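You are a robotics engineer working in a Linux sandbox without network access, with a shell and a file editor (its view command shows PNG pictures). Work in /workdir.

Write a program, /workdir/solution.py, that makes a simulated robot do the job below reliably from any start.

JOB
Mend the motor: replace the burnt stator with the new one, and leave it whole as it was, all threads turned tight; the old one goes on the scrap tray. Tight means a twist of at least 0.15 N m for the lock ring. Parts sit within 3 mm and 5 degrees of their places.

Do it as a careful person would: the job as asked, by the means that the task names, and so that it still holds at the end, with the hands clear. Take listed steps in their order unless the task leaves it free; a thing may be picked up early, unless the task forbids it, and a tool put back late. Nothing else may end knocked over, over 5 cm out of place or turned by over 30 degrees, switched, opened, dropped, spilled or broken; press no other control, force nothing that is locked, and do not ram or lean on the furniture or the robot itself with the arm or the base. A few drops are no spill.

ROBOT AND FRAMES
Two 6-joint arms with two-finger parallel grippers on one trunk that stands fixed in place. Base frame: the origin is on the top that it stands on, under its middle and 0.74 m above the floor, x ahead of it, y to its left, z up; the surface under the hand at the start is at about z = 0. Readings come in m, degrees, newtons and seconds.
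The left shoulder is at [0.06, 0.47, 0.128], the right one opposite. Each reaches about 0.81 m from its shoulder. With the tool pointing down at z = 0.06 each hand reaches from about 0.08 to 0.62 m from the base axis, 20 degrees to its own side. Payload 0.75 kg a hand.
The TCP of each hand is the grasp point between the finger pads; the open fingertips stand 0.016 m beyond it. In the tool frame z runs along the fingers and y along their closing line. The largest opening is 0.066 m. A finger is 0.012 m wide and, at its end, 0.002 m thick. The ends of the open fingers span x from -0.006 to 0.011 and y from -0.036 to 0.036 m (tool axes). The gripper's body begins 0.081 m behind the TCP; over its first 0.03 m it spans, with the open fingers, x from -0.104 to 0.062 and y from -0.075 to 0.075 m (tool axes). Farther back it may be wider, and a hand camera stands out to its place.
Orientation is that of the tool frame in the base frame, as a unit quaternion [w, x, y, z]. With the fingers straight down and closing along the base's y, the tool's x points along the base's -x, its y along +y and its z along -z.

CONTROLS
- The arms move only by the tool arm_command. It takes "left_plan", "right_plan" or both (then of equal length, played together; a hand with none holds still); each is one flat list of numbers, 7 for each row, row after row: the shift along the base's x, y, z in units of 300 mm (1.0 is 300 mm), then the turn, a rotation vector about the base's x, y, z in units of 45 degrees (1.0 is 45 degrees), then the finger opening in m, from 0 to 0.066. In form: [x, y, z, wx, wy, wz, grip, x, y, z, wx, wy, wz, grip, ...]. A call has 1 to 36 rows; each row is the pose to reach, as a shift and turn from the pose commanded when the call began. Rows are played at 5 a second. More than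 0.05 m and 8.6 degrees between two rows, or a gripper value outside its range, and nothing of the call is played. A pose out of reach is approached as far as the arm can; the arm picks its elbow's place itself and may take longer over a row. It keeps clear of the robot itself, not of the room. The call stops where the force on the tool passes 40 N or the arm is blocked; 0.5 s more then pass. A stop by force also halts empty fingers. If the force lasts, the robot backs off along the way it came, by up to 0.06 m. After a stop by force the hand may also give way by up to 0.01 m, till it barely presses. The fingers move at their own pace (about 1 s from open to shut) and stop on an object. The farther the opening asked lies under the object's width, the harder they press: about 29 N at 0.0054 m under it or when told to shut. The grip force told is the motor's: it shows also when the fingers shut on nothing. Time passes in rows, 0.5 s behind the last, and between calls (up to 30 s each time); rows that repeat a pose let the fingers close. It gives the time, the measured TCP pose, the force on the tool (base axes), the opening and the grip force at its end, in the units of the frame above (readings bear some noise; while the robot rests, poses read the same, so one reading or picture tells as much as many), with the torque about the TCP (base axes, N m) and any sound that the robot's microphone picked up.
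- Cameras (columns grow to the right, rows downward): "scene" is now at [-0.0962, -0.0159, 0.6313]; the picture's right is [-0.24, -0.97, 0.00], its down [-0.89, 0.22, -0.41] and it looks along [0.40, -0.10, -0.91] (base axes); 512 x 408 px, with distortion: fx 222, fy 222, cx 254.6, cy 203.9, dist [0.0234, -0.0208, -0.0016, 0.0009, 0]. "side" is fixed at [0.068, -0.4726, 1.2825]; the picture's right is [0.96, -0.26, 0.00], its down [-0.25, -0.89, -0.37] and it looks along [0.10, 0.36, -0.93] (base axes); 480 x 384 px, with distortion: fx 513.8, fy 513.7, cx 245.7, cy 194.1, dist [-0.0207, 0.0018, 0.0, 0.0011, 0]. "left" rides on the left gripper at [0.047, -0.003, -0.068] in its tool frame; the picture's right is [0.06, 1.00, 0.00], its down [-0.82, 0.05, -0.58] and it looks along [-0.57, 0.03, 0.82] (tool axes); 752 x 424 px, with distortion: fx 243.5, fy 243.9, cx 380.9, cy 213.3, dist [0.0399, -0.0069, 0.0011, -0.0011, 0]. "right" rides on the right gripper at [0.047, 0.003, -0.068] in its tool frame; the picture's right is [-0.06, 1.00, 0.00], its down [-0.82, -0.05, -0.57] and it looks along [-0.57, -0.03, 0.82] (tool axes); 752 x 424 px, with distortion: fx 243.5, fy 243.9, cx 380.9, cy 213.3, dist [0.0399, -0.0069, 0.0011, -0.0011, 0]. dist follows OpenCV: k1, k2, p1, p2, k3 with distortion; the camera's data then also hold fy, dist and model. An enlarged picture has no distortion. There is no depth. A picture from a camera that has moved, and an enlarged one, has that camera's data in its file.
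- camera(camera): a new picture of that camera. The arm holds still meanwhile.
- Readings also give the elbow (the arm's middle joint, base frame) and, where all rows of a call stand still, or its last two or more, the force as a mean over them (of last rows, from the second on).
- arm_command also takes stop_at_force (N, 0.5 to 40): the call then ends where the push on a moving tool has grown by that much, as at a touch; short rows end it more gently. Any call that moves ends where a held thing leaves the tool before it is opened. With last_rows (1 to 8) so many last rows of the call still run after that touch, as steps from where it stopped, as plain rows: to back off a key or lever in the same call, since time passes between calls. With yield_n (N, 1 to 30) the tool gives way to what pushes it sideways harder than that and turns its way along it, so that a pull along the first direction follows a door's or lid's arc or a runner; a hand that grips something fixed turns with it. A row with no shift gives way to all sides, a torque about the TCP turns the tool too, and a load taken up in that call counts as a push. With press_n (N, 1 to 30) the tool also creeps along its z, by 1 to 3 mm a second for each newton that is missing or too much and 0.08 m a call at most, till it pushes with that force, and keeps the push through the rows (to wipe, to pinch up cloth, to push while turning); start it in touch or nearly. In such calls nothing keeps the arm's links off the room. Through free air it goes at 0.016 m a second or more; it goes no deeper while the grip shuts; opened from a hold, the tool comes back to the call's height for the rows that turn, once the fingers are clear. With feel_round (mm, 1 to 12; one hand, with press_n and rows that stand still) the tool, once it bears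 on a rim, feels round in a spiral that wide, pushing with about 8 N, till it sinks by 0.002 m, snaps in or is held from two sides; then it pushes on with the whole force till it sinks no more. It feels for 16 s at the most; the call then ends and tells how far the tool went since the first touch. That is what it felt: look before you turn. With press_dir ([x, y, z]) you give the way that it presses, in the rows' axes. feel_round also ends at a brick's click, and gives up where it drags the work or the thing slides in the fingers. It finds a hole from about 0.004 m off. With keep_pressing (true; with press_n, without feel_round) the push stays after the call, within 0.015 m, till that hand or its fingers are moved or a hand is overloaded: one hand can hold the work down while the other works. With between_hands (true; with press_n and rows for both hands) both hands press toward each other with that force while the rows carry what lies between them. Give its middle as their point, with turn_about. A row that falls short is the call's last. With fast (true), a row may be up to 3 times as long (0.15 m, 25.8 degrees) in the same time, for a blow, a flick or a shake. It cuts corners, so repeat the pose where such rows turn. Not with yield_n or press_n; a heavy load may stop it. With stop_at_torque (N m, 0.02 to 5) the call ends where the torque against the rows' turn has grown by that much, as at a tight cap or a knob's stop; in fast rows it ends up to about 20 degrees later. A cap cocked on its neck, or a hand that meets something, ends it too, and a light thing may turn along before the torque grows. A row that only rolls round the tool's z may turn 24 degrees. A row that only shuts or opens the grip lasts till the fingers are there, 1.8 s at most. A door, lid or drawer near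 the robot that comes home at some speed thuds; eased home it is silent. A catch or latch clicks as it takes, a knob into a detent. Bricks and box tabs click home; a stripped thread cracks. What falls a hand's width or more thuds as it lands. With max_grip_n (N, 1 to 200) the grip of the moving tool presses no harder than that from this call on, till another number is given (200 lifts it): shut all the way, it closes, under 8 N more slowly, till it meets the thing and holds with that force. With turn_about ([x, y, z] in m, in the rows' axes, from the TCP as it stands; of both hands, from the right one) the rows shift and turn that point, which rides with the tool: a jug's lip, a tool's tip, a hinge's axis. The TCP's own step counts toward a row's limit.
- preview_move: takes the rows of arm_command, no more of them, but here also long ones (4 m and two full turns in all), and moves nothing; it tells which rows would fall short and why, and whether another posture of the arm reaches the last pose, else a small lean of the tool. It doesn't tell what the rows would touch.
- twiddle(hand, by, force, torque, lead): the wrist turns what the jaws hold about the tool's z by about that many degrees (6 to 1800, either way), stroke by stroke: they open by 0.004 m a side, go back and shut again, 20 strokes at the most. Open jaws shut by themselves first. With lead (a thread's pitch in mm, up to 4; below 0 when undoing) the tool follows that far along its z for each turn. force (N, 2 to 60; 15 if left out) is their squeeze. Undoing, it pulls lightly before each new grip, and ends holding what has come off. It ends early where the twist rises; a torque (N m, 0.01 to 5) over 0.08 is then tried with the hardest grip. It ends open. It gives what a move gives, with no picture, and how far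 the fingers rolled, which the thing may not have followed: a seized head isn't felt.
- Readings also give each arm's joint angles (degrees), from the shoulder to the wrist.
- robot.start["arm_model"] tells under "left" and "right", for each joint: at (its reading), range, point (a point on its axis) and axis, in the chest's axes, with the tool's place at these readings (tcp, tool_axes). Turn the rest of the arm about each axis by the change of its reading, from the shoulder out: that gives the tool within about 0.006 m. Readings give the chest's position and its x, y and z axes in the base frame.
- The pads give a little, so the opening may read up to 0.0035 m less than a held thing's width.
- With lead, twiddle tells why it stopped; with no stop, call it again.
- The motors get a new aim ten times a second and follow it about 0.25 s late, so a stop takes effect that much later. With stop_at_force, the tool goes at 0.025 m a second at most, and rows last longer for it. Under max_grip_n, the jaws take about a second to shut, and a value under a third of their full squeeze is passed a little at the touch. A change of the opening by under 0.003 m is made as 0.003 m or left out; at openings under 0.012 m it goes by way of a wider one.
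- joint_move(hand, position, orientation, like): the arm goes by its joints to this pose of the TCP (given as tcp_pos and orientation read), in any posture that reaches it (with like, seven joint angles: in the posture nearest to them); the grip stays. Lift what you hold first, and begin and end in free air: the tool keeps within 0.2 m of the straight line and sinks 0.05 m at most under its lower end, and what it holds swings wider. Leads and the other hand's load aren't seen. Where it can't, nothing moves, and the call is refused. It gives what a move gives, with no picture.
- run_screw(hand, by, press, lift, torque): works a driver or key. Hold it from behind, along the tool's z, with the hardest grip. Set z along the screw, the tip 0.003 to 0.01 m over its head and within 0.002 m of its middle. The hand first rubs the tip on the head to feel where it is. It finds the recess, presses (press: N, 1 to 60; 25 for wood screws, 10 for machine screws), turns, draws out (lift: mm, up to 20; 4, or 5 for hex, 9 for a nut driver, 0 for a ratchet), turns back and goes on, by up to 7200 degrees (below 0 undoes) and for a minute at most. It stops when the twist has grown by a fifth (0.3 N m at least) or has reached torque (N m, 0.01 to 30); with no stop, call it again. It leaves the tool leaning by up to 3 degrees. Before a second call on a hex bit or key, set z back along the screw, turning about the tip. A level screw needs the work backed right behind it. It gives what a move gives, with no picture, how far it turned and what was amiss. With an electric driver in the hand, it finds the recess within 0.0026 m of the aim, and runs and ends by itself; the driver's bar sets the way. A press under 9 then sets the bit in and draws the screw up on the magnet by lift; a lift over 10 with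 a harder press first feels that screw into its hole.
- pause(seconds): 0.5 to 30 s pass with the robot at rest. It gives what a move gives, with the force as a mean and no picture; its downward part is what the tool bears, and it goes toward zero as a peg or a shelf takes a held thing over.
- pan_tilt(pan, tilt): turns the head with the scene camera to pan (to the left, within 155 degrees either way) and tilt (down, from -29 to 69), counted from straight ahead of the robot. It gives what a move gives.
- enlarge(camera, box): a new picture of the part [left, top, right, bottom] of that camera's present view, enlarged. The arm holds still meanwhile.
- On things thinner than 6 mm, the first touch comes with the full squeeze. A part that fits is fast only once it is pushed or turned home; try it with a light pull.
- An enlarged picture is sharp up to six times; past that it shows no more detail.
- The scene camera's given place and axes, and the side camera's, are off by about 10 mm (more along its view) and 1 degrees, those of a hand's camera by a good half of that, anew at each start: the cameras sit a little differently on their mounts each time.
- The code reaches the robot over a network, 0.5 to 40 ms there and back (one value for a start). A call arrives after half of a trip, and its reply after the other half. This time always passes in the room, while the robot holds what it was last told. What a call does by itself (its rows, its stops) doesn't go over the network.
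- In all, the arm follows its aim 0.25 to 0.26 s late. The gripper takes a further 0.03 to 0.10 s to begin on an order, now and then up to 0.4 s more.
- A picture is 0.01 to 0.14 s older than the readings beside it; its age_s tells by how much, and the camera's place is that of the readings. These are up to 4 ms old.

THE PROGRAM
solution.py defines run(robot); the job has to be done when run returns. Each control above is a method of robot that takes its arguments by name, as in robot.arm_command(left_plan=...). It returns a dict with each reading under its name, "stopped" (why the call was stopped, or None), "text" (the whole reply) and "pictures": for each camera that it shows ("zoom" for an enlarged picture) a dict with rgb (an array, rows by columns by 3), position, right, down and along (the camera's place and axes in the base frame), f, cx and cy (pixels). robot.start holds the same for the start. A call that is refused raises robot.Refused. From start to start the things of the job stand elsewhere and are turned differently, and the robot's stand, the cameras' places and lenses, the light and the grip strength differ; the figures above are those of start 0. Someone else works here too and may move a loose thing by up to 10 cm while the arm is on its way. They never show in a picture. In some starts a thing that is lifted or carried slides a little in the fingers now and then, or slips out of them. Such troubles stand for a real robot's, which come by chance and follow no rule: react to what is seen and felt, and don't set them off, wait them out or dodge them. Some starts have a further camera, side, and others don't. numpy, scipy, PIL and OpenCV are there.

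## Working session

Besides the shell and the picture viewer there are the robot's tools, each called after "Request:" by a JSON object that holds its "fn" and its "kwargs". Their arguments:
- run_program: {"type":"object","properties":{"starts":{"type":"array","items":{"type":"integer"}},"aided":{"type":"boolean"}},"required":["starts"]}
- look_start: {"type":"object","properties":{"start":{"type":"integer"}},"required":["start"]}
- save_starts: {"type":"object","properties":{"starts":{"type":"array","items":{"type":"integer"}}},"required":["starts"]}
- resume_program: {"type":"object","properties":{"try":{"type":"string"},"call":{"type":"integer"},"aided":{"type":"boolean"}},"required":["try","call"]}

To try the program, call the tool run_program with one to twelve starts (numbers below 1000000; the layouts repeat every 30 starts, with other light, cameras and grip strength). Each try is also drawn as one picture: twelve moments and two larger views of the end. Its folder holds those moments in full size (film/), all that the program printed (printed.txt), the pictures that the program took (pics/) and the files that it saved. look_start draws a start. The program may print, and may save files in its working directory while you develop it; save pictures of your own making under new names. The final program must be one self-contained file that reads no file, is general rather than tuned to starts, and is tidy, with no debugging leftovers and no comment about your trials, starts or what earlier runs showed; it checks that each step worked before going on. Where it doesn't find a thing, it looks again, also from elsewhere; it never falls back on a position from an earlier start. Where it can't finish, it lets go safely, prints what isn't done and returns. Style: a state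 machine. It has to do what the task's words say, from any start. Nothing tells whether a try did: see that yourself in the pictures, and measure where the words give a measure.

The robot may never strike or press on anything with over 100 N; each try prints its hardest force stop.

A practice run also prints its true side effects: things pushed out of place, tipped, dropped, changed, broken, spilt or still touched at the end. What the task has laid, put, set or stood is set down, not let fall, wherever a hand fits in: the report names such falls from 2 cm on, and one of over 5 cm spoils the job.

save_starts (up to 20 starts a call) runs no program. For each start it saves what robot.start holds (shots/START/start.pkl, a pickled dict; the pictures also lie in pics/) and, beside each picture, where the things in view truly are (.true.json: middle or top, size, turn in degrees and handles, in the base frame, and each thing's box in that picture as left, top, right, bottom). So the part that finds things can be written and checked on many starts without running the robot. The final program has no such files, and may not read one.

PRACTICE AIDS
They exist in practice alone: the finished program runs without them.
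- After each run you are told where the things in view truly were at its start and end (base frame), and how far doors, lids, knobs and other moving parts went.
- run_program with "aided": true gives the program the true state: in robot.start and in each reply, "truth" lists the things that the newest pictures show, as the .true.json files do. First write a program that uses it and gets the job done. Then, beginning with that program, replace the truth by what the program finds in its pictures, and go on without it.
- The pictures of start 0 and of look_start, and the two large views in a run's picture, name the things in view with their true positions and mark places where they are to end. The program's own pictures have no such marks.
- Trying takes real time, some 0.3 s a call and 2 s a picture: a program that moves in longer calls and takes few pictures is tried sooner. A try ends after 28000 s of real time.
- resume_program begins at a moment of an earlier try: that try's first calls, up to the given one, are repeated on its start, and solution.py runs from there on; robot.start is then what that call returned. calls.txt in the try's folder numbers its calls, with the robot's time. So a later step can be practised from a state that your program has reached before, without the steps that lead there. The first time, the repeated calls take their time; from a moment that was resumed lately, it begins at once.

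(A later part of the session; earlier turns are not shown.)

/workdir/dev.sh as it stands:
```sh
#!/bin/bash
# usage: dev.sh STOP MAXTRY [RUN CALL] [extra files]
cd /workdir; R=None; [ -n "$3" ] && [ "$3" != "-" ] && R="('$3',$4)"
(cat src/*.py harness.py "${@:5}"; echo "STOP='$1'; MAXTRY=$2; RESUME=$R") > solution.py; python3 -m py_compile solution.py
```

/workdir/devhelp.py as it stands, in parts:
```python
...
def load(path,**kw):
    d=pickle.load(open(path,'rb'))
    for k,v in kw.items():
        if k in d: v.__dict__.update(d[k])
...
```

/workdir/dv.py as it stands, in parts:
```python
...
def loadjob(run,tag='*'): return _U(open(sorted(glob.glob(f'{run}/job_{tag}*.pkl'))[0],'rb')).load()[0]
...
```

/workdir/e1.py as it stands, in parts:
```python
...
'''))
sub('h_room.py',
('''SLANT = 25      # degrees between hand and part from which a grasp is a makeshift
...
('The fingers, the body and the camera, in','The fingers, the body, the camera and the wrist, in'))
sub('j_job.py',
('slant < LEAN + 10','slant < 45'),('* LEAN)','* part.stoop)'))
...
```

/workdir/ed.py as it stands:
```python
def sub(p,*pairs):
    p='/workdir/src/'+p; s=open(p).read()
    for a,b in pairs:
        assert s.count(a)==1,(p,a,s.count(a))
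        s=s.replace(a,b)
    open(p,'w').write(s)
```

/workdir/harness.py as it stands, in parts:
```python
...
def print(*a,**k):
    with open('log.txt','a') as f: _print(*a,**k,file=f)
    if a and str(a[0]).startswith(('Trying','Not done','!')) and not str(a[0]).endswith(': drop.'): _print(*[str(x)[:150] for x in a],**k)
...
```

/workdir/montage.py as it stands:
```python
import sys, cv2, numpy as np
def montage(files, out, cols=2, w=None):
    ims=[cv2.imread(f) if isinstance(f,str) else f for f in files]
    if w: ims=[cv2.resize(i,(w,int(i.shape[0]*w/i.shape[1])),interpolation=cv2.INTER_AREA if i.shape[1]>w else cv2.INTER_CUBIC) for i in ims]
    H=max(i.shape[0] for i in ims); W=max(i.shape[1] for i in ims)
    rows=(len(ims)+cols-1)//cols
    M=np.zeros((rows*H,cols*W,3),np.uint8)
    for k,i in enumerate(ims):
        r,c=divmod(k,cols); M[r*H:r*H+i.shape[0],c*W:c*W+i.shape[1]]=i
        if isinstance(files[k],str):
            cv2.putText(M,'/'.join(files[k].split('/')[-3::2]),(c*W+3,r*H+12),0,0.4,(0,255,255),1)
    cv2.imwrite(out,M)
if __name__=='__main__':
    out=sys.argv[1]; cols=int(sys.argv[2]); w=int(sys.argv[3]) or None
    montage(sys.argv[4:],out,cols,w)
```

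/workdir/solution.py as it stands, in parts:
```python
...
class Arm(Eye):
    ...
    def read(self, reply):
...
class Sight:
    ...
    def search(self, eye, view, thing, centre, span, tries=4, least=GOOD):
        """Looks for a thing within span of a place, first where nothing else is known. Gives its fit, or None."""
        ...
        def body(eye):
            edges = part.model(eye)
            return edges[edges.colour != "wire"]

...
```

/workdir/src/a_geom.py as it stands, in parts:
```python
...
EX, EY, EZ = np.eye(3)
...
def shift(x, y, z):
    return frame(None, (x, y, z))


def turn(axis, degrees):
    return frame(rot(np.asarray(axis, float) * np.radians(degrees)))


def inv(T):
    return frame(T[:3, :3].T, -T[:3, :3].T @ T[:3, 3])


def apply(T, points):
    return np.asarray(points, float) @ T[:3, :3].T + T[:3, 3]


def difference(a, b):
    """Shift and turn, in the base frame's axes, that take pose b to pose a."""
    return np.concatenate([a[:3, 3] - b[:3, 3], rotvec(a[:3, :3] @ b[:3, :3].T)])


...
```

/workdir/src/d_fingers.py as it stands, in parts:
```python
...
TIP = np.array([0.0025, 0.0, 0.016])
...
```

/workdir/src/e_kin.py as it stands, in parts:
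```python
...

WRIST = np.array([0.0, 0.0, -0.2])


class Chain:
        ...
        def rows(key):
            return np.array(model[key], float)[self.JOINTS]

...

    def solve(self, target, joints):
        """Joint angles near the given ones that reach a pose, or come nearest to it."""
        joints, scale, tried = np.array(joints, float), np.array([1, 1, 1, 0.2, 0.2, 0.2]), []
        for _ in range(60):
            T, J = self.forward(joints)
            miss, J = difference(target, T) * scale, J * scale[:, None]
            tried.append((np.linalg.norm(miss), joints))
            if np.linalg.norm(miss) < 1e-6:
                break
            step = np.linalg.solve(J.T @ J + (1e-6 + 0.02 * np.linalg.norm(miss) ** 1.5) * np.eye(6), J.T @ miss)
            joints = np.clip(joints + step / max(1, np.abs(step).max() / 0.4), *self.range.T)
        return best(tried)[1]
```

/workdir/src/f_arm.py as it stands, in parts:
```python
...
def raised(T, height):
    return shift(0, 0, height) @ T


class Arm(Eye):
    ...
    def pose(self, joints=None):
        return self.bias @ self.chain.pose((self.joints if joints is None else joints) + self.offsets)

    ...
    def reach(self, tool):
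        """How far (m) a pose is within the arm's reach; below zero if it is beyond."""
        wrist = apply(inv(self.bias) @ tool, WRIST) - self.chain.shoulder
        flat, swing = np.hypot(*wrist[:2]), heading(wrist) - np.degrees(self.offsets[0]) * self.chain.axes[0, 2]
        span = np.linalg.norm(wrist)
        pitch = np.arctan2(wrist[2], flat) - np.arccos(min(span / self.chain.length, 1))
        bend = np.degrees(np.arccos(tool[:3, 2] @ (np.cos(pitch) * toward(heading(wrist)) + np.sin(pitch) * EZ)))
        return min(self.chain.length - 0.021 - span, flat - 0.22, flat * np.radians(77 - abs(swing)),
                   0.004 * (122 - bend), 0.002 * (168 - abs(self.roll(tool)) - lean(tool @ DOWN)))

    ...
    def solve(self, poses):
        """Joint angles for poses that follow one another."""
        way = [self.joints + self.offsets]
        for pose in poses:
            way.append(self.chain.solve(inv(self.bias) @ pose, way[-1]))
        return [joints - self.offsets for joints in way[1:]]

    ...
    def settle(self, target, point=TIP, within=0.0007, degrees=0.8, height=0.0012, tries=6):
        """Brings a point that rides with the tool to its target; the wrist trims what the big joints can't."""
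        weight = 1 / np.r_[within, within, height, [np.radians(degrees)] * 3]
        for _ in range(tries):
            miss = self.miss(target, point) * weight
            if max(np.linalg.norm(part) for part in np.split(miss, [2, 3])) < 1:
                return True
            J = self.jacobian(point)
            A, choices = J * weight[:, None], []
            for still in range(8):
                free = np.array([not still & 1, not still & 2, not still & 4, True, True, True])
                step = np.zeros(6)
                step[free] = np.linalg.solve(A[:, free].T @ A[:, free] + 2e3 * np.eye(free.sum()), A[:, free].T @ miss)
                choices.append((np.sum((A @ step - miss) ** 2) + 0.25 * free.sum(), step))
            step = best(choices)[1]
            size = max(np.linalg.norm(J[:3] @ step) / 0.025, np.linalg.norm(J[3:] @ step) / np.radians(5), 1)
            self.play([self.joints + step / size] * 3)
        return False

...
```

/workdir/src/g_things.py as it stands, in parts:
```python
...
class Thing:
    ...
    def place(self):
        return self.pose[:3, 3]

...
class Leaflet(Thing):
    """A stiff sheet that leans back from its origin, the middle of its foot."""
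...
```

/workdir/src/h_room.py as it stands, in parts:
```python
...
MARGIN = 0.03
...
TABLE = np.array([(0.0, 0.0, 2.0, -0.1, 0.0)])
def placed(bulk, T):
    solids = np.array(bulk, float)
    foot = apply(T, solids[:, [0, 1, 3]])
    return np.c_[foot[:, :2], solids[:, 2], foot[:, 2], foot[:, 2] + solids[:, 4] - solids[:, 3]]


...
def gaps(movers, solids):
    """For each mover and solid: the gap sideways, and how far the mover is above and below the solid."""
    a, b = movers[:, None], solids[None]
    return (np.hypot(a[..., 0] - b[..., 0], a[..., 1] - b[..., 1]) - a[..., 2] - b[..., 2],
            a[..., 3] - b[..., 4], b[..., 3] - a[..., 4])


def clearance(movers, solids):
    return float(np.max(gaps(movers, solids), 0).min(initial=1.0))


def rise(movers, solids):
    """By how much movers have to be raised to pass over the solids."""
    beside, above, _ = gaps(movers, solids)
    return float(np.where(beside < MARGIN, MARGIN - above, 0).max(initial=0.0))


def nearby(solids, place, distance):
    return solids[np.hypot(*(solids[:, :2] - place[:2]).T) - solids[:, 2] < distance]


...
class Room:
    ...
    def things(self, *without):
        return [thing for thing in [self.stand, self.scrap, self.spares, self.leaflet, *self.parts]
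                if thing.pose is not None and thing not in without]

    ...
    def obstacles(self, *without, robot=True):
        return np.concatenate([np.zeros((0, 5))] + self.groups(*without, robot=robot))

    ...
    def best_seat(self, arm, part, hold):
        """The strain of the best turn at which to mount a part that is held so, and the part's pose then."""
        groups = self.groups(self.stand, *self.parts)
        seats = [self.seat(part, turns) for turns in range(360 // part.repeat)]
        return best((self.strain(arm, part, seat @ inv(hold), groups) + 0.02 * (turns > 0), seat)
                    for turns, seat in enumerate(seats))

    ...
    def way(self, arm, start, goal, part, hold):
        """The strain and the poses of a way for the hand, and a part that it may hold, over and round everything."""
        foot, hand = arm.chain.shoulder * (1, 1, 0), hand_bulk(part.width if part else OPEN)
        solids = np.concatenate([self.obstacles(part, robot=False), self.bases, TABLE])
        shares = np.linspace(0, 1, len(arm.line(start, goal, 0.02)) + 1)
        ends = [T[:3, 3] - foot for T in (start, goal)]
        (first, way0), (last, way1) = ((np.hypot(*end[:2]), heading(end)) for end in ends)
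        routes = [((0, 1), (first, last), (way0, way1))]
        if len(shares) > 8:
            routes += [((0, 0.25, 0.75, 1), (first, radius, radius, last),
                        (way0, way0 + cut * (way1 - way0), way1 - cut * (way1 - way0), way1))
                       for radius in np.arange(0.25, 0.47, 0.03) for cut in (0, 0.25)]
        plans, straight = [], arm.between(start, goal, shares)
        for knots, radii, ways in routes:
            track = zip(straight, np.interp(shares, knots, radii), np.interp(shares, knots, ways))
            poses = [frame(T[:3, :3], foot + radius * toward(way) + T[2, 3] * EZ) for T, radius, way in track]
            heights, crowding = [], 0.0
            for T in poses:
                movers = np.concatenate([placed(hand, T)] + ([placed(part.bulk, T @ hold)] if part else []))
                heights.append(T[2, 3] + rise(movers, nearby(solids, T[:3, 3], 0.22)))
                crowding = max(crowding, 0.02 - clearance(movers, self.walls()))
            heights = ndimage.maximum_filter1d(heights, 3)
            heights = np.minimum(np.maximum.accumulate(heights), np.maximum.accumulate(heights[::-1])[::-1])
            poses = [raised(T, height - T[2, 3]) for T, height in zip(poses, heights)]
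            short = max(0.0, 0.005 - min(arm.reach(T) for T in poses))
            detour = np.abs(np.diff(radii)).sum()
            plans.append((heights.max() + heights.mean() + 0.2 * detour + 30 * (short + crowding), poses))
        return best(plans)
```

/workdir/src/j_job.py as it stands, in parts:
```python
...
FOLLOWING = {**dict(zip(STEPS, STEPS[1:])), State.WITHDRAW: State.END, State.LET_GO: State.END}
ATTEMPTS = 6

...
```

```bash
cd /workdir && cp old/final_v9.py solution.py && cat > t_x.py <<'EOF'
exec(''.join(open(f'src/{n}.py').read() for n in 'a_geom b_view c_fit d_fingers e_kin f_arm g_things h_room'.split()))
import pickle,re,itertools
D=pickle.load(open('runs/066_start3018/body.pkl','rb'))
for k,g in itertools.groupby(D,key=lambda o:(o['grip'],o['z'],o['way'],o['tilt'])):
    s=[]
    for o in g:
        m=re.search(r"row 4: the arm would meet the robot's body; short by ([0-9.]+) m and ([0-9.]+)",o['text'])
        if m and 'row 3' not in o['text'] and 'row 2' not in o['text']:
            s.append(f"{40+1000*float(m[1]):.0f}")
        else: s.append('?'+o['text'][35:60])
    print(k,' '.join(s))
EOF
python3 t_x.py
```

```text
(0.032, 0.01, 15, 0) 167 165 169 166 167 168 167 167 170 166 167
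(0.032, 0.01, 40, 0) 190 187 189 184 187 186 187 185 191 187 190
(0.032, 0.01, 60, 0) 244 247 245 244 244 244 244 245 246 248 244
(0.032, 0.05, 15, 0) 167 165 169 166 167 168 167 167 170 166 167
(0.032, 0.05, 15, 25) 124 89 75 90 119 167 214 244 261 245 212
(0.032, 0.05, 15, -25) 213 245 259 243 212 166 118 90 76 90 125
(0.032, 0.05, 40, 0) 190 187 189 184 187 187 187 185 191 187 190
(0.032, 0.05, 40, 25) 139 101 84 98 132 182 235 274 292 280 244
(0.032, 0.05, 40, -25) 237 275 290 277 241 191 140 102 85 98 133
(0.032, 0.05, 60, 0) 244 247 245 244 244 244 244 245 246 248 244
(0.032, 0.05, 60, 25) 196 139 110 120 161 223 293 ?4 (row 3: the arm would m ?4 (row 3: the arm would m ?4 (row 3: the arm would m ?4 (row 3: the arm would m
(0.032, 0.05, 60, -25) 292 ?4 (row 3: the arm would m ?4 (row 3: the arm would m ?4 (row 3: the arm would m ?4 (row 3: the arm would m 263 195 142 113 119 163
(0.032, 0.12, 15, 0) 167 165 169 166 166 166 167 167 170 166 167
(0.032, 0.12, 15, 25) 124 89 75 90 121 168 214 244 261 245 212
(0.032, 0.12, 15, -25) 213 246 259 243 212 166 118 90 76 90 125
(0.032, 0.12, 40, 0) 190 187 189 184 187 187 187 185 191 187 190
(0.032, 0.12, 40, 25) 139 101 84 98 132 182 235 274 292 280 244
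(0.032, 0.12, 40, -25) 237 275 290 277 241 191 140 104 85 98 133
(0.032, 0.12, 60, 0) 244 247 245 244 244 243 244 245 246 248 244
(0.032, 0.12, 60, 25) 196 139 110 120 161 223 293 ?4 (row 3: the arm would m ?4 (row 3: the arm would m ?4 (row 3: the arm would m ?4 (row 3: the arm would m
(0.032, 0.12, 60, -25) 292 ?4 (row 3: the arm would m ?4 (row 3: the arm would m ?4 (row 3: the arm would m ?4 (row 3: the arm would m 263 195 142 113 119 163
(0.032, 0.2, 15, 0) 167 165 169 166 166 168 167 167 170 166 167
(0.032, 0.2, 40, 0) 190 187 189 184 187 186 187 185 191 187 190
(0.032, 0.2, 60, 0) 244 247 245 244 244 243 244 245 246 248 244
(0.066, 0.05, 15, 0) 167 165 169 166 167 168 167 167 170 166 167
(0.066, 0.05, 40, 0) 190 187 189 184 187 187 187 185 191 187 190
(0.066, 0.05, 60, 0) 244 247 245 244 244 244 244 245 246 248 244
```

```bash
cd /workdir && python3 - <<'EOF'
import pickle,glob
s=pickle.load(open(sorted(glob.glob('shots/*/start.pkl'))[0],'rb'))
for h in ('left','right'): print(h,s['arm_model'][h]['range'],s['arm_model'][h]['axis'][0])
EOF
grep -ln "^right 0.01 -100" runs/*/log.txt | head -2; f=$(grep -ln "^right 0.01 -100" runs/*/log.txt | head -1); grep -E "^(right|left) 0.17 (-100|-80|70|78|84) 0.(28|36)" $f | cut -c1-170; grep -n "chain.range\|self.range\|chain.solve" src/*.py
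```

```text
left [[-175.0, 175.0], [-104.0, 70.0], [0.0, 0.0], [2.0, 178.0], [-175.0, 175.0], [-105.0, 126.0], [-175.0, 175.0]] [0.0, 0.0, -1.0]
right [[-175.0, 175.0], [-104.0, 70.0], [0.0, 0.0], [2.0, 178.0], [-175.0, 175.0], [-105.0, 126.0], [-175.0, 175.0]] [0.0, 0.0, 1.0]
runs/038_start9/log.txt
right 0.17 -100 0.28 right hand would fall short: row 1, 2 (row 1: the arm would meet the robot's body; short by 0.193 m and 31.0 degrees; no clear posture reaches the la
right 0.17 -100 0.36 right hand would fall short: row 1, 2 (row 1: the arm would meet the robot's body; short by 0.193 m and 31.0 degrees; no clear posture reaches the la
right 0.17 -80 0.28 right hand would fall short: row 1, 2 (row 1: the arm would meet the robot's body; short by 0.097 m and 14.0 degrees; no clear posture reaches the las
right 0.17 -80 0.36 right hand would fall short: row 1, 2 (row 1: the arm would meet the robot's body; short by 0.097 m and 14.0 degrees; no clear posture reaches the las
right 0.17 70 0.28 every row is in reach
right 0.17 70 0.36 every row is in reach
right 0.17 78 0.28 every row is in reach
right 0.17 78 0.36 right hand would fall short: row 2 (row 2: the arm would meet the robot's body; short by 0.078 m and 1.0 degrees; no clear posture reaches the last pos
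right 0.17 84 0.28 right hand would fall short: row 1, 2 (row 1: the arm would meet the robot's body; short by 0.034 m and 10.0 degrees; no clear posture reaches the last
right 0.17 84 0.36 right hand would fall short: row 1, 2 (row 1: the arm would meet the robot's body; short by 0.034 m and 10.0 degrees; no clear posture reaches the last
left 0.17 -80 0.28 left hand would fall short: row 1, 2 (row 1: the arm would meet the robot's body; short by 0.109 m and 13.0 degrees; no clear posture reaches the last 
left 0.17 -80 0.36 left hand would fall short: row 1, 2 (row 1: the arm would meet the robot's body; short by 0.109 m and 13.0 degrees; no clear posture reaches the last 
left 0.17 78 0.28 left hand would fall short: row 1 (row 1: the arm would meet the robot's body; short by 0.003 m and 1.0 degrees; no clear posture reaches the last pose 
left 0.17 78 0.36 left hand would fall short: row 1, 2 (row 1: the arm would meet the robot's body; short by 0.003 m and 1.0 degrees; no clear posture reaches the last po
src/e_kin.py:16:        self.home, self.range = np.radians(rows("at")), np.radians(rows("range"))
src/e_kin.py:45:            joints = np.clip(joints + step / max(1, np.abs(step).max() / 0.4), *self.range.T)
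src/f_arm.py:139:            way.append(self.chain.solve(inv(self.bias) @ pose, way[-1]))
```

```bash
cd /workdir && cat > t_e.py <<'EOF'
from ed import sub
sub('e_kin.py', ('''WRIST = np.array([0.0, 0.0, -0.2])
''', '''WRIST = np.array([0.0, 0.0, -0.2])
SWING = 76.0    # degrees that the first joint may turn either way before the arm would meet the robot's body
'''), ('''np.radians(rows("range"))
''', '''np.radians(rows("range"))
        self.range[0] = np.radians([-SWING, SWING])
'''), ('''    def solve(self, target, joints):
        """Joint angles near the given ones that reach a pose, or come nearest to it."""
''', '''    def solve(self, target, joints, limits):
        """Joint angles near the given ones, and within limits, that reach a pose or come nearest to it."""
'''), ('*self.range.T)', '*limits.T)'))
sub('f_arm.py', ('flat * np.radians(77 - abs(swing))', 'flat * np.radians(SWING - abs(swing))'),
 ('''        way = [self.joints + self.offsets]
''', '''        way, limits = [self.joints + self.offsets], self.chain.range + self.offsets[:, None]
'''), ('self.chain.solve(inv(self.bias) @ pose, way[-1])', 'self.chain.solve(inv(self.bias) @ pose, way[-1], limits)'),
 ('''A[:, free].T @ miss)
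''', '''A[:, free].T @ miss)
                step = np.clip(self.joints + step, *self.chain.range.T) - self.joints
'''))
sub('j_job.py', ('ATTEMPTS = 6', 'ATTEMPTS = 8'))
EOF
python3 t_e.py && ./dev.sh END 8 - - && awk 'length>120 {print FILENAME": "FNR": "length}' src/*.py
```

```text
(no output)
```

Request:
{"fn": "run_program", "kwargs": {"starts": [3018], "aided": true}}

```text
start 3018: the program ran to its end; ended at 790 s after 675 calls; force stops 0; side effects: none; picture: runs/067_start3018/film.png
truly, at the start (base frame, m): thrust stand middle [0.26, 0.052, 0.043], turned -42.0 degrees; new stator middle [0.34, 0.321, 0.012], turned -115.0 degrees; lock ring middle [0.26, 0.052, 0.08], turned -42.0 degrees; propeller rotor middle [0.26, 0.052, 0.087], turned -42.0 degrees; wire guard middle [0.26, 0.052, 0.085], turned -42.0 degrees; burnt stator middle [0.26, 0.052, 0.069], turned -42.0 degrees; scrap tray top [0.358, -0.233, 0.004], turned -105.0 degrees; scrap tray middle [0.358, -0.233, 0.014], turned -105.0 degrees; spares tray middle [0.34, 0.321, 0.007], turned -115.0 degrees; motor leaflet middle [0.585, 0.072, 0.133], turned -81.0 degrees
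truly, at the end (base frame, m): thrust stand middle [0.26, 0.052, 0.043], turned -42.0 degrees; new stator middle [0.26, 0.052, 0.069], turned -163.0 degrees; lock ring middle [0.26, 0.052, 0.08], turned 110.0 degrees; propeller rotor middle [0.26, 0.052, 0.087], turned -42.0 degrees; wire guard middle [0.26, 0.052, 0.085], turned -42.0 degrees; burnt stator middle [0.366, -0.238, 0.012], turned -76.0 degrees; scrap tray top [0.358, -0.233, 0.004], turned -105.0 degrees; spares tray middle [0.34, 0.321, 0.007], turned -115.0 degrees; scrap tray middle [0.358, -0.233, 0.014], turned -105.0 degrees
Trying to push the guard on: the left arm was stopped: the pose is out of its reach.
Trying to push the guard on: row 17 steps farther than a row can; nothing moved.
Trying to push the guard on: row 18 steps farther than a row can; nothing moved.
Trying to push the guard on: row 14 steps farther than a row can; nothing moved.
Trying to push the guard on: row 6 steps farther than a row can; nothing moved.
!== END call 675 t=789.8 real 831s cpu 50s
```

```bash
cd /workdir && sed -n '/== ROTOR_ON/,$p' runs/067_start3018/log.txt | cut -c1-230 | head -90; grep -n "wire guard" runs/067_start3018/log.txt | head -8 | cut -c1-200; ls runs/067_start3018/*.pkl
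```

```text
== ROTOR_ON call 532 t=654.4 real 688s cpu 41s
  [535] fly: miss [ 0.8 -0.2 -8.1] l tip=[159.9 207.2 101.4] roll=29 lean=[-1.2  0.5] F=[ 1.8 -5.3 -0.9] w=0.0661
  [537] search: left True 0.96/6 shown 1.00 rotor [160.2 206.2  -2.7] yaw 50.5 moved [-0.5 -0.9 -1.5]
  [541] locate: True 0.92/1 shown 1.00 rotor [160.2 206.2  -1. ] yaw 51.0 moved [-0.   0.   1.8]
  [543] grip: 270 tilt 0 w 0.018 hold [ 0.4 -0.9 -0.1] l tip=[161.1 206.7  43.4] roll=30 lean=[ 0.3 -0.2] F=[-0.3  0.7  3.4] w=0.0168 part=[160.2 206.2  -1. ] lean 0.0 yaw 51.0
  [546] fly: miss [1.8 1.3 2.8] l tip=[255.7  59.2 146.6] roll=-69 lean=[-0.4 -0.1] F=[ 4.2 -9.2  1.5] w=0.0168 part=[254.9  60.6 102.2] lean 0.7 yaw -43.7
  [548] hold: 0.92 [-0.1  0.1 -0.4] [-0.  -0.2 -0. ] l tip=[255.7  59.2 146.6] roll=-69 lean=[-0.4 -0.1] F=[ 4.2 -9.2  1.5] w=0.0168 part=[255.6  59.8 102.2] lean 0.7 yaw -43.7
  [548] stand: 0.85/6 corr [0.8 0.3 0.2] [-0.1 -0.2  0. ] thrust stand [257.   61.5   0. ] yaw -42.2
  [552] hold: 0.95 [-0.1  0.1 -0.4] [-0.  -0.2 -0. ] l tip=[256.6  62.8 135.6] roll=-68 lean=[ 0.2 -0.2] F=[ 1.2 -2.9  1.6] w=0.0168 part=[256.8  62.9  91.2] lean 0.1 yaw -42.8
  [552] stand: 0.82/6 corr [0.4 0.6 0.1] [-0.3  0.2 -0.1] thrust stand [257.   61.5   0. ] yaw -42.2
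  [555] hold: 0.94 [-0.1  0.1 -0.4] [-0.  -0.2 -0. ] l tip=[257.7  61.7 133.7] roll=-68 lean=[ 0.4 -0.7] F=[-1.   0.9  1.2] w=0.0168 part=[257.8  61.5  89.3] lean 0.5 yaw -42.8
  [555] stand: 0.84/6 corr [ 0.1  0.2 -0.2] [-0.   0.1 -0.1] thrust stand [257.   61.5   0. ] yaw -42.2
  [566] enter: True (-0.6,0.3,5.4)1 (-0.3,-0.3,5.0)2 (-0.5,-0.2,5.0)2 (-0.6,0.2,1.6)2 (-0.4,-0.4,0.9)2 (1.9,0.4,-0.5)1 (-0.9,-0.7,-1.4)2 (-0.6,0.4,-1.9)1 (-0.5,0.5,-2.3)1 (0.1,-0.4,-2.7)3 (-0.2,-0.4,-5.6)2
      [584] heard: snap 'snap'
  [584] feel: True 70.7:2 69.8:1 68.8:2 67.2:2 65.0:3 62.2:2 61.2:5 61.0:7 61.0:10 61.0:10 60.9:11 60.9:13 60.9:15 60.9:16 60.7:18 60.7:20 60.1:19 59.2:21
  [587] release: l tip=[256.5  61.3 103.6] roll=-68 lean=[ 2.1 -0.7] F=[ -0.8   2.9 -10.5] w=0.0168 part=[257.5  60.2  59.3] lean 1.9 yaw -43.1
  [589] stand: 0.92/2 corr [-0.2 -0.1  0.3] [ 0.  -0.1  0.1] thrust stand [257.   61.5   0. ] yaw -42.2
  [589] locate: True 0.90/1 shown 1.00 rotor [257.   61.5  60.2] yaw -43.0 moved [0.  0.  0.2]
== GUARD_ON call 589 t=704.6 real 734s cpu 43s
  [593] fly: miss [-4.7  1.2 -5.1] l tip=[528.8 488.7 180.4] roll=1 lean=[  0.1 -20.9] F=[ 6.  -0.3  0.7] w=0.0658
  [595] search: left True 0.81/33 shown 0.60 wire guard [580.  413.7   0.5] yaw 46.9 moved [ 38.7 -76.9   0.2]
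  [597] fly: miss [0.1 0.1 0.9] l tip=[562.8 413.  174.6] roll=10 lean=[  0.1 -20. ] F=[1.9 0.2 2. ] w=0.0658
  [599] search: left True 0.84/33 shown 0.75 wire guard [580.3 413.9   0.5] yaw 47.0 moved [0.3 0.2 0. ]
  [603] locate: True 0.79/1 shown 0.67 wire guard [580.2 414.2   0.8] yaw 47.0 moved [-0.1  0.3  0.3]
  [606] grip: 315 tilt 20 w 0.024 hold [-1.8 -0.2 -2.7] l tip=[579.4 414.4 125.6] roll=10 lean=[  0.5 -19.7] F=[ 3.1 -0.2  4.6] w=0.0231 part=[580.2 414.2   0.8] lean 0.0 yaw 47.0
      [607] left hand out of reach, approached as far as the arm can: row 8 (row 8: the arm is stretched; short by 0.005 m and 0.0 degrees) None
Trying to push the guard on: the left arm was stopped: the pose is out of its reach.
== RECOVER call 607 t=728.9 real 754s cpu 46s
== GUARD_ON call 609 t=731.3 real 755s cpu 46s
  [611] hold: 0.83 [ 1.  -0.4 -0.3] [ 0.3  0.2 -0.1] l tip=[580.9 411.5 318.2] roll=10 lean=[ -0.  -20.2] F=[-6.1  0.9 -5. ] w=0.0231 part=[581.8 409.8 193.3] lean 0.8 yaw 46.8
Trying to push the guard on: row 17 steps farther than a row can; nothing moved.
== RECOVER call 613 t=733.4 real 760s cpu 47s
== GUARD_ON call 615 t=736.4 real 761s cpu 47s
  [617] hold: 0.84 [ 0.   0.1 -0.1] [-0.  0.  0.] l tip=[547.8 418.  376.4] roll=9 lean=[ -0.4 -25. ] F=[ 5.2 -0.4  1.4] w=0.0231 part=[559.1 415.9 252.1] lean 5.2 yaw 46.5
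Trying to push the guard on: row 18 steps farther than a row can; nothing moved.
== RECOVER call 619 t=737.9 real 765s cpu 48s
== GUARD_ON call 621 t=740.7 real 766s cpu 48s
  [623] hold: 0.84 [ 0.1  0.  -0.1] [-0.  0.  0.] l tip=[528.9 420.9 399.4] roll=9 lean=[ -0.6 -26.5] F=[ 7.8 -1.2  3.6] w=0.0231 part=[543.3 418.3 275.5] lean 6.6 yaw 46.5
Trying to push the guard on: row 14 steps farther than a row can; nothing moved.
== RECOVER call 625 t=741.9 real 770s cpu 48s
== GUARD_ON call 627 t=744.7 real 772s cpu 48s
  [629] hold: 0.86 [-0.  0.  0.] [-0. -0. -0.] l tip=[516.8 422.9 415.9] roll=9 lean=[ -0.8 -28. ] F=[ 5.9 -1.   1.7] w=0.0231 part=[534.6 420.  292.4] lean 8.2 yaw 46.6
Trying to push the guard on: row 6 steps farther than a row can; nothing moved.
== RECOVER call 631 t=745.9 real 775s cpu 49s
== GUARD_ON call 633 t=748.6 real 777s cpu 49s
  [635] hold: 0.86 [-0.6 -0.3  0.4] [ 0.2 -0.3  0.1] l tip=[509.8 423.3 426.7] roll=9 lean=[ -1.1 -28.9] F=[-2.8  1.  -3.4] w=0.0231 part=[530.2 419.5 303.4] lean 9.4 yaw 46.6
  [637] fly: miss [-2.1 -1.7 -0.6] l tip=[259.1  63.4 262.6] roll=-27 lean=[  0.8 -19.9] F=[ 0.3 -0.7  0.7] w=0.0231 part=[259.1  62.7 137.6] lean 0.2 yaw -42.2
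  [639] hold: 0.87 [ 0.1  0.  -0.2] [-0.  0. -0.] l tip=[259.1  63.4 262.6] roll=-27 lean=[  0.8 -19.9] F=[ 0.3 -0.7  0.7] w=0.0231 part=[259.4  63.  137.6] lean 0.2 yaw -42.1
  [639] stand: 0.92/6 corr [ 0.2 -0.   0.3] [0.1 0.1 0.1] thrust stand [257.   61.5   0. ] yaw -42.2
  [643] hold: 0.86 [ 0.   0.  -0.2] [-0.  0. -0.] l tip=[257.7  62.9 163.4] roll=-27 lean=[  1.  -20.1] F=[-0.1 -1.6  0.5] w=0.0231 part=[258.4  62.1  38.5] lean 0.4 yaw -42.1
  [643] stand: 0.93/6 corr [-0.7 -0.1 -0.2] [ 0.  -0.1  0. ] thrust stand [257.   61.5   0. ] yaw -42.2
  [648] hold: 0.85 [-0.1  0.1 -0.1] [-0. -0. -0.] l tip=[257.1  61.5 154.7] roll=-27 lean=[  0.5 -19.5] F=[-1.1  1.3 -0.6] w=0.0231 part=[256.7  62.   29.8] lean 0.4 yaw -42.2
  [648] stand: 0.90/6 corr [-0.   0.2 -0.2] [-0.  -0.  -0.1] thrust stand [257.   61.5   0. ] yaw -42.2
  [656] enter: True (1.4,-1.1,5.4)1 (-1.0,-1.0,3.7)-1 (1.2,1.5,1.5)-1 (1.5,-0.3,1.7)1 (0.6,0.3,1.3)-0 (0.2,0.4,-0.4)1 (-0.4,0.1,-3.3)0 (-0.6,0.2,-5.5)1
      [668] heard: snap 'snap'
  [668] feel: True 18.0:1 14.5:0 13.6:3 13.4:4 13.4:6 13.4:8 13.4:9 13.2:12 13.0:13 13.0:14 13.0:17 12.2:14
  [671] release: l tip=[256.6  61.8 137.2] roll=-27 lean=[  0.3 -20.8] F=[ -2.4   2.1 -12.2] w=0.0231 part=[255.8  59.5  12.3] lean 1.0 yaw -42.2
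  [673] stand: 0.91/2 corr [ 0.1  0.  -1.8] [-0.5 -0.2  0.5] thrust stand [257.   61.5   0. ] yaw -42.2
  [673] locate: True 0.87/1 shown 0.63 wire guard [257.   61.5  12. ] yaw -41.5 moved [ 0.   0.  -0.3]
== WITHDRAW call 673 t=783.5 real 826s cpu 50s
  [675] fly: miss [-0.8  0.1 -6.8] l tip=[370.5 469.9 256.8] roll=-0 lean=[ 0.9 -0.3] F=[ 4.8 -1.4  2.4] w=0.0381
!== END call 675 t=789.8 real 831s cpu 50s
  believed thrust stand [257.   61.5   0. ] yaw -42.2
  believed scrap tray [ 368.6 -227.3   -0. ] yaw -15.3
  believed spares tray [337.9 332.    0. ] yaw 0.0
  believed leaflet [490.  70.   0.] yaw 9.0
  believed wire guard [257.   61.5  12. ] yaw -41.5
  believed rotor [257.   61.5  60.2] yaw -43.0
  believed lock ring [257.   61.5  77.3] yaw 115.2
  believed burnt stator [ 372.2 -227.     3.6] yaw -75.1
  believed new stator [257.   61.5  63. ] yaw -43.4
17:  [29] locate: True 0.90/1 shown 0.64 wire guard [257.   61.5  12. ] yaw -42.1 moved [0. 0. 0.]
24:  [52] locate: True 0.77/1 shown 0.67 wire guard [541.3 490.6   0.3] yaw 47.3 moved [ 1.5 -0.  -0.6]
158:  [595] search: left True 0.81/33 shown 0.60 wire guard [580.  413.7   0.5] yaw 46.9 moved [ 38.7 -76.9   0.2]
160:  [599] search: left True 0.84/33 shown 0.75 wire guard [580.3 413.9   0.5] yaw 47.0 moved [0.3 0.2 0. ]
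161:  [603] locate: True 0.79/1 shown 0.67 wire guard [580.2 414.2   0.8] yaw 47.0 moved [-0.1  0.3  0.3]
196:  [673] locate: True 0.87/1 shown 0.63 wire guard [257.   61.5  12. ] yaw -41.5 moved [ 0.   0.  -0.3]
204:  believed wire guard [257.   61.5  12. ] yaw -41.5
runs/067_start3018/job_174_SCRAP_STATOR.pkl
runs/067_start3018/job_18_GUARD_OFF.pkl
runs/067_start3018/job_218_FIT_STATOR.pkl
runs/067_start3018/job_268_RING_ON.pkl
runs/067_start3018/job_312_TIGHTEN.pkl
runs/067_start3018/job_52_ROTOR_OFF.pkl
runs/067_start3018/job_532_ROTOR_ON.pkl
runs/067_start3018/job_589_GUARD_ON.pkl
runs/067_start3018/job_607_RECOVER.pkl
runs/067_start3018/job_609_GUARD_ON.pkl
runs/067_start3018/job_613_RECOVER.pkl
runs/067_start3018/job_615_GUARD_ON.pkl
runs/067_start3018/job_619_RECOVER.pkl
runs/067_start3018/job_621_GUARD_ON.pkl
runs/067_start3018/job_625_RECOVER.pkl
runs/067_start3018/job_627_GUARD_ON.pkl
runs/067_start3018/job_631_RECOVER.pkl
runs/067_start3018/job_633_GUARD_ON.pkl
runs/067_start3018/job_673_WITHDRAW.pkl
runs/067_start3018/job_675_END.pkl
runs/067_start3018/job_85_RING_OFF.pkl
runs/067_start3018/rec.pkl
```

```bash
cd /workdir && cat dv.py | head -50; cat > t_x.py <<'EOF'
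exec(open('dv.py').read())
EOF
sed -n 1,30p t_room.py
```

```text
import json, pickle, glob, sys, os
import numpy as np, cv2
np.set_printoptions(precision=4, suppress=True, linewidth=170)
for f in sorted(glob.glob('/workdir/src/*.py')):
    exec(compile(open(f).read(),f,'exec'))
from montage import montage
def loadpic(path):
    d=json.load(open(path[:-4]+'.json')); d['rgb']=cv2.imread(path)[...,::-1].copy(); return d
def loadview(path): return View(loadpic(path))
def quatT(p,q): return frame(Rotation.from_quat([q[1],q[2],q[3],q[0]]).as_matrix(),p)
def bgr(v): return np.ascontiguousarray(v.rgb[...,::-1]).astype(np.uint8)
def crop(v,box,k=4,grid=10):
    x0,y0,x1,y1=box; im=cv2.resize(bgr(v)[y0:y1,x0:x1],None,fx=k,fy=k,interpolation=cv2.INTER_CUBIC)
    for x in range(-(-x0//grid)*grid,x1,grid): cv2.putText(im,str(x),(int((x-x0+.5)*k),10),0,0.3,(0,0,255)); cv2.line(im,(int((x-x0+.5)*k),0),(int((x-x0+.5)*k),5),(0,0,255))
    for y in range(-(-y0//grid)*grid,y1,grid): cv2.putText(im,str(y),(6,int((y-y0+.5)*k)),0,0.3,(0,0,255)); cv2.line(im,(0,int((y-y0+.5)*k)),(5,int((y-y0+.5)*k)),(0,0,255))
    return im
def overlay(view, edges, T, im=None, k=1, col=(255,0,255), covered=None):
    if im is None: im=cv2.resize(bgr(view),None,fx=k,fy=k,interpolation=cv2.INTER_CUBIC)
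    edges=in_sight(view,edges,T,covered)
    if len(edges):
        for p in view.project(apply(T,edges.points)):
            cv2.circle(im,tuple(int(round(((x+.5)*k-.5)*8)) for x in p),10,col,-1,cv2.LINE_AA,3)
    return im
from scipy.optimize import least_squares
def bundle(obs, make, p0, free, rounds=(5,3,3), verbose=True):
    """obs: list of dict(views,T,cov); make(p)->model(eye)."""
    p=dict(p0)
    for reach in rounds:
        data=[]
        for o in obs:
            eye=inv(o['T'])[:3,3]; mk=o.get('make',make)
            e=mk(p)(eye); e.idx=np.arange(len(e))
            for v in o['views']:
                part=in_sight(v,e,o['T'],o.get('cov'))
                if len(part)==0: continue
                at,n,cl=find_edges(v,part,o['T'],max(2.5,reach*.001*v.focal[0]))
                data.append((o,eye,v,part.idx,at,n,cl,len(e),part.colour))
        def res(pp,Ts):
            out=[]
            for o,eye,v,idx,at,n,cl,N,_ in data:
                e=o.get('make',make)(pp)(eye)
                if len(e)!=N: out.append(None); continue
                out.append(((v.project(apply(Ts[id(o)],e.points[idx]))-at)*n).sum(1))
            return out
        Ts={id(o):o['T'] for o in obs}
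        r0=res(p,Ts); off=np.cumsum([0]+[len(r) for r in r0]); J=np.zeros((off[-1],len(free)+6*len(obs)))
        for k,name in enumerate(free):
            pp=dict(p); pp[name]+=1e-7
            for i,r in enumerate(res(pp,Ts)):
                if r is not None: J[off[i]:off[i+1],k]=(r-r0[i])/1e-7
from dv import *
import time
def P(t,z=0): return shift(t['centre'][0],t['centre'][1],z)@turn(EZ,t['yaw'])
def px(p): return (int((.7-p[1])*280),int((.78-p[0])*280))
def draw(im,S,col):
    for x,y,r,lo,hi in S: cv2.circle(im,px((x,y)),max(1,int(r*280)),col,1)
ims=[]
def survey(i):
    return loadjob(os.path.dirname(sorted(glob.glob(f'runs/0[23][0-9]_start{i}/job_*_GUARD_OFF.pkl'))[-1]),'*_GUARD_OFF')
if __name__=='__main__':
  for i in [int(a) for a in sys.argv[1:]] or range(20):
    job=survey(i); room=job.room; T=truth(i); t0=time.time(); l,rr=job.arms
    for a in job.arms: a.snapped=False
    lf=P(T['motor leaflet'])@turn(EZ,90)@shift(-.097,0,0); off=room.stand.place[:2]-T['thrust stand']['centre'][:2]
    im=np.full((250,392,3),255,np.uint8); draw(im,placed(Leaflet.bulk,room.leaflet.pose)[::9],(0,0,0)); draw(im,np.r_[room.walls(),room.bases],(0,0,0))
    out=f'{i:2d} lf{((room.leaflet.place[:2]-lf[:2,3]-off)*1000).round().astype(int)}'
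    for p in room.parts[:3]:
        a=room.best_arm(job.arms,p); cost,side,tilt=room.best_grasp(a,p); G=grasp(p,p.pose,side,tilt); hold=inv(G)@p.pose
        pc,pose=room.parking(a,p,hold)
        if pose is None: out+=' NOROOM'; break
        W=room.way(a,raised(G,.02),raised(pose@inv(hold),.03),p,hold)[1]
        out+=f' | {a.name[0]} {cost:.1f}+{pc:.1f} t{tilt:2d} z{max(w[2,3] for w in W)-.016:.2f} re{min(a.reach(w) for w in W)*1000:3.0f} rm{clearance(placed(p.bulk,pose),room.obstacles(p))*1000:3.0f}'
        cv2.polylines(im,[np.array([px(w[:3,3]) for w in W])],False,(255,0,255)); p.pose=pose
    for t in room.things(room.leaflet): draw(im,placed(t.bulk,t.pose),(0,0,255) if t in room.parts else (255,0,0))
    cv2.polylines(im,[np.array([px(w) for w in room.table])],True,(0,200,0))
    for p,then in ((room.old,room.best_drop),(room.new,room.best_seat)):
        arm=room.best_arm(job.arms,p,then); cost,side,tilt=room.best_grasp(arm,p,then)
        out+=f' | {arm.name[0]} {cost:.1f} t{tilt}'
    print(out,f'{time.time()-t0:.0f}s',flush=True); cv2.putText(im,str(i),(5,15),0,.5,(0,0,0)); ims.append(im)
  while len(ims)%4: ims.append(im*0)
```

```bash
cd /workdir && sed -n '/def loadjob/,$p' dv.py | head -30; cat > t_x.py <<'EOF'
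from dv import *
job=loadjob('runs/067_start3018','607_RECOVER'); room=job.room; a=job.left; g=room.guard
print('offsets',np.degrees(a.offsets), 'len',a.chain.length)
P=shift(.5802,.4142,0)@turn(EZ,47); start=P@inv(a.hold)
seat=room.best_seat(a,g,a.hold)[1]; goal=raised(seat,g.lift)@inv(a.hold)
c,W=room.way(a,start,goal,g,a.hold)
print(c,'start reach',a.reach(start))
J=a.solve(W)
for w,j in zip(W,J): print((apply(w,TIP)*1000).round(),round(a.reach(w)*1000),np.degrees(j).round(1),(difference(w,a.pose(j))[:3]*1000).round(), round(1000*clearance(placed(g.bulk,raised(w@a.hold,-(w@a.hold)[2,3])),placed(Leaflet.bulk,room.leaflet.pose))))
for e in range(0,40,4):
    j=np.radians([0,0,e,0,0,0]); print(e, np.linalg.norm(apply(a.chain.pose(j),WRIST)-a.chain.shoulder).round(4),end='; ')
EOF
python3 t_x.py
```

```text
def loadjob(run,tag='*'): return _U(open(sorted(glob.glob(f'{run}/job_{tag}*.pkl'))[0],'rb')).load()[0]
def truth(i): return {t['name']:t for t in json.load(open(f'shots/{i%30}/pics/000_scene.true.json'))['things'] if 'centre' in t}
def recs(run):
    L=pickle.load(open(run+'/rec.pkl','rb')); fs=[f for f in sorted(glob.glob(run+'/pics/*.png'),key=lambda f:int(f.split('/')[-1].split('_')[0])) if '/000_' not in f]
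    cs=[(int(l.split()[0]),l.split()[3]) for l in open(run+'/calls.txt') if l[0].isdigit() and l.split()[3] in ('camera','enlarge')]
    cs=cs[-len(fs):]
    for l in L:
        k=max(i for i,(c,_) in enumerate(cs) if c<=l['call']); j=k
        while cs[j][1]!='camera': j-=1
        l['files']=[fs[j]]+([fs[k]] if k>j else [])
    return L
def roomof(l):
    room=Room([np.array([.06,.47,.128]),np.array([.06,-.47,.128])])
    for t in [room.stand,room.scrap,room.spares,room.leaflet]+room.parts: t.pose=l['room'].get(type(t).__name__)
    return room
def showfit(view,model,T,covered,im=None):
    e=in_sight(view,model(inv(T)[:3,3]),T,covered); im=bgr(view) if im is None else im
    if not len(e): return im
    at,n,cl=find_edges(view,e,T,2.5); p=view.project(apply(T,e.points)); ok=(cl>.3)&(abs(((p-at)*n).sum(1))<1.5)
    for q,o in zip(p,ok): cv2.circle(im,tuple(int(round(x*8)) for x in q),10,(0,255,0) if o else (255,0,255),-1,cv2.LINE_AA,3)
    return im
offsets [ 0.3266 -0.2834  0.2051 -1.4489 -0.7053 -1.7313] len 0.6059201531169129
4.013948654877823 start reach 0.08362218328405802
[579. 414. 425.] -95 [  8.1  35.3   2.   -2.9 118.7   9.2] [39. -5. 44.] -8
[556. 417. 425.] -79 [  7.8  34.5   2.   -1.9 120.5   7.4] [25. -3. 40.] -2
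[532. 419. 425.] -63 [  7.3  33.1   2.   -0.5 123.2   4.5] [16. -2. 32.] 4
[508. 422. 385.] -17 [  6.6  35.6   2.    1.7 126.   -0.1] [-10.   1.  16.] 10
[484. 424. 350.] 25 [  6.6  35.6   2.    1.7 126.   -0.1] [-34.   4. -19.] 16
[460. 426. 345.] 44 [  6.6  35.6   2.    1.7 126.   -0.1] [-58.   6. -24.] 22
[436. 429. 345.] 58 [  6.6  35.6   2.    1.7 126.   -0.1] [-82.   9. -24.] 30
[427. 407. 345.] 62 [  6.6  35.6   2.    1.7 126.   -0.1] [-91. -13. -24.] 12
[421. 378. 345.] 61 [  6.6  35.6   2.    1.7 126.   -0.1] [-97. -42. -24.] -2
[412. 349. 345.] 61 [ 12.4  44.3   2.    5.3 126.   -6.3] [-127.   -6.   48.] -15
[402. 321. 345.] 61 [ 12.4  44.3   2.    5.3 126.   -6.3] [-138.  -34.   48.] -18
[388. 294. 305.] 91 [ 12.4  44.3   2.    5.3 126.   -6.3] [-151.  -61.    8.] -18
[373. 268. 270.] 91 [ 20.3  52.8   2.    7.4 126.   -6.8] [-163.   -9.   48.] 0
[356. 243. 269.] 91 [ 20.3  52.8   2.    7.4 126.   -6.8] [-181.  -33.   47.] 6
[337. 220. 269.] 92 [ 28.3  57.3   2.    9.1 126.   -5.9] [-171.   17.   88.] 27
[316. 199. 269.] 92 [ 34.6  60.3   2.    9.8 126.   -4.2] [-160.   46.  116.] 45
[293. 179. 269.] 92 [ 40.4  62.    2.    9.9 126.   -2.6] [-149.   67.  131.] 59
[269. 161. 269.] 92 [ 45.8  62.8   2.    9.5 126.   -1.2] [-138.   84.  139.] 85
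[243. 145. 269.] 87 [ 50.9  63.3   2.    9.  126.   -0.1] [-128.   97.  143.] 113
[225. 132. 269.] 70 [ 55.5  63.6   2.    8.2 126.    0.4] [-113.  107.  147.] 134
[230. 120. 269.] 77 [ 58.5  64.    2.    7.2 126.   -0.8] [-86. 108. 150.] 130
[235. 109. 269.] 84 [ 60.2  64.1   2.    6.5 126.   -3.2] [-68. 103. 152.] 126
[241.  97. 262.] 91 [ 60.2  64.1   2.    6.5 126.   -3.2] [-62.  92. 145.] 122
[246.  85. 262.] 84 [ 61.2  64.4   2.    6.5 126.   -8.2] [-49.  84. 148.] 118
[252.  74. 262.] 74 [ 61.3  64.3   2.    8.5 126.  -13.7] [-37.  76. 146.] 115
[257.  62. 262.] 63 [ 60.7  63.8   2.   11.4 126.  -16.6] [-29.  65. 140.] 112
0 0.6028; 4 0.6045; 8 0.6054; 12 0.6056; 16 0.6051; 20 0.6039; 24 0.6019; 28 0.5992; 32 0.5957; 36 0.5915; 
```

```bash
cd /workdir && cat > t_e.py <<'EOF'
from ed import sub
sub('e_kin.py', ('''the robot's body
''', '''the robot's body
STRETCH = 41.0  # the elbow's least angle, at which the arm is as stretched as it will go
'''), ('''        self.range[0] = np.radians([-SWING, SWING])
''', '''        self.range[0], self.range[2, 0] = np.radians([-SWING, SWING]), np.radians(STRETCH)
'''), ('''                break
            step =''', '''                break
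            J = J * np.where(J.T @ miss > 0, joints < limits[:, 1], joints > limits[:, 0])
            step ='''), ('''        joints, scale, tried = np.array(joints, float), ''', '''        joints, scale, tried = np.clip(joints, *limits.T), '''))
sub('h_room.py', ('''def rise(movers, solids):
    """By how much movers have to be raised to pass over the solids."""
    beside, above, _ = gaps(movers, solids)
    return float(np.where(beside < MARGIN, MARGIN - above, 0).max(initial=0.0))
''', '''def rise(movers, solids, berth=MARGIN):
    """By how much movers have to be raised to pass over the solids that they don't give a berth."""
    beside, above, _ = gaps(movers, solids)
    return float(np.where(beside < berth, MARGIN - above, 0).max(initial=0.0))
'''), ('''        """The strain and the poses of a way for the hand, and a part that it may hold, over and round everything."""
''', '''        """The strain and the poses of a way for the hand, and a part that it may hold, over and round everything.

        A way that begins or ends close to the tall leaflet only has to lead away from it, not over it.
        """
'''), ('''        solids = np.concatenate([self.obstacles(part, robot=False), self.bases, TABLE])
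''', '''        solids = np.concatenate([self.obstacles(part, self.leaflet, robot=False), self.bases, TABLE])
        sheet = self.obstacles(*self.things(self.leaflet), robot=False)

        def moving(T):
            return np.concatenate([placed(hand, T)] + ([placed(part.bulk, T @ hold)] if part else []))

        berths = [(clearance(moving(T), sheet) - 0.003, T[:3, 3]) for T in (start, goal)]
'''), ('''                movers = np.concatenate([placed(hand, T)] + ([placed(part.bulk, T @ hold)] if part else []))
                heights.append(T[2, 3] + rise(movers, nearby(solids, T[:3, 3], 0.22)))
''', '''                movers, place = moving(T), T[:3, 3]
                berth = min(MARGIN, *(gap + 0.15 * np.hypot(*(place - end)[:2]) for gap, end in berths))
                heights.append(place[2] + max(rise(movers, nearby(solids, place, 0.22)),
                                              rise(movers, nearby(sheet, place, 0.22), berth)))
'''))
EOF
python3 t_e.py && python3 t_x.py; awk 'length>120 {print FILENAME": "FNR": "length}' src/*.py
```

```text
offsets [ 0.3266 -0.2834  0.2051 -1.4489 -0.7053 -1.7313] len 0.6059201531169129
0.7817330761982607 start reach 0.08362218328405802
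[579. 414. 155.] 71 [ 8.  20.7 74.9 -2.9 65.9 13.2] [-0. -0.  0.] -8
[546. 418. 155.] 101 [ 7.7 13.9 85.  -1.6 62.4  9.1] [-0. -0.  0.] 1
[513. 421. 155.] 131 [ 7.2  7.5 93.9 -0.1 59.8  4.6] [-0. -0.  0.] 9
[479. 425. 168.] 137 [ 6.7  0.9 99.8  1.5 60.4 -0.1] [-0. -0.  0.] 17
[446. 428. 168.] 104 [  6.   -5.3 106.9   3.2  59.5  -4.9] [-0. -0.  0.] 27
[413. 432. 168.] 71 [  5.2 -11.4 113.4   4.9  59.4  -9.9] [-0. -0.  0.] 41
[379. 435. 168.] 38 [  4.2 -17.6 119.2   6.6  60.2 -15. ] [-0. -0.  0.] 53
[368. 417. 169.] 30 [  7.6 -19.2 120.4   6.7  60.6 -15.3] [-0. -0.  0.] 45
[363. 392. 185.] 30 [ 12.4 -19.7 117.6   6.1  63.7 -13.6] [-0. -0.  0.] 38
[356. 368. 185.] 31 [ 17.1 -19.6 117.6   5.7  63.6 -12.2] [-0. -0.  0.] 19
[347. 345. 185.] 31 [ 21.9 -19.6 117.5   5.2  63.5 -10.9] [-0. -0.  0.] 8
[336. 322. 191.] 31 [ 26.7 -19.7 116.5   4.7  64.5  -9.5] [-0. -0.  0.] 25
[323. 300. 196.] 31 [ 31.4 -19.8 115.6   4.3  65.5  -8.1] [-0. -0.  0.] 36
[308. 280. 202.] 31 [ 36.2 -19.9 114.6   3.8  66.5  -6.8] [-0. -0.  0.] 45
[292. 260. 207.] 32 [ 40.9 -19.9 113.6   3.4  67.6  -5.4] [-0. -0.  0.] 47
[274. 242. 213.] 32 [ 45.7 -20.  112.5   2.9  68.6  -4.1] [-0. -0.  0.] 67
[255. 226. 218.] 32 [ 50.4 -20.  111.5   2.5  69.6  -2.8] [-0. -0.  0.] 88
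[235. 211. 259.] 32 [ 55.2 -19.7 103.4   2.1  77.4  -1.5] [-0. -0.  0.] 111
[214. 197. 269.] 32 [ 59.9 -19.4 101.3   1.7  79.3  -0.3] [-0. -0.  0.] 134
[199. 184. 269.] 37 [ 63.2 -18.4 100.4   1.7  79.1  -0.5] [-0. -0.  0.] 150
[209. 163. 269.] 60 [ 62.4 -14.2  96.6   3.2  78.8  -5. ] [-0. -0.  0.] 144
[219. 143. 269.] 76 [61.7 -9.9 92.4  4.7 78.9 -9.3] [-0. -0.  0.] 137
[228. 123. 269.] 85 [ 61.1  -5.5  87.7   6.1  79.4 -13.5] [-0. -0.  0.] 131
[238. 103. 269.] 93 [ 60.6  -1.   82.6   7.4  80.4 -17.5] [-0. -0.  0.] 124
[248.  82. 262.] 81 [ 60.2   3.5  78.5   8.7  80.5 -21.5] [-0. -0.  0.] 118
[257.  62. 262.] 63 [ 59.8   8.5  72.    9.9  82.5 -25.2] [-0. -0.  0.] 112
0 0.6028; 4 0.6045; 8 0.6054; 12 0.6056; 16 0.6051; 20 0.6039; 24 0.6019; 28 0.5992; 32 0.5957; 36 0.5915; 
```

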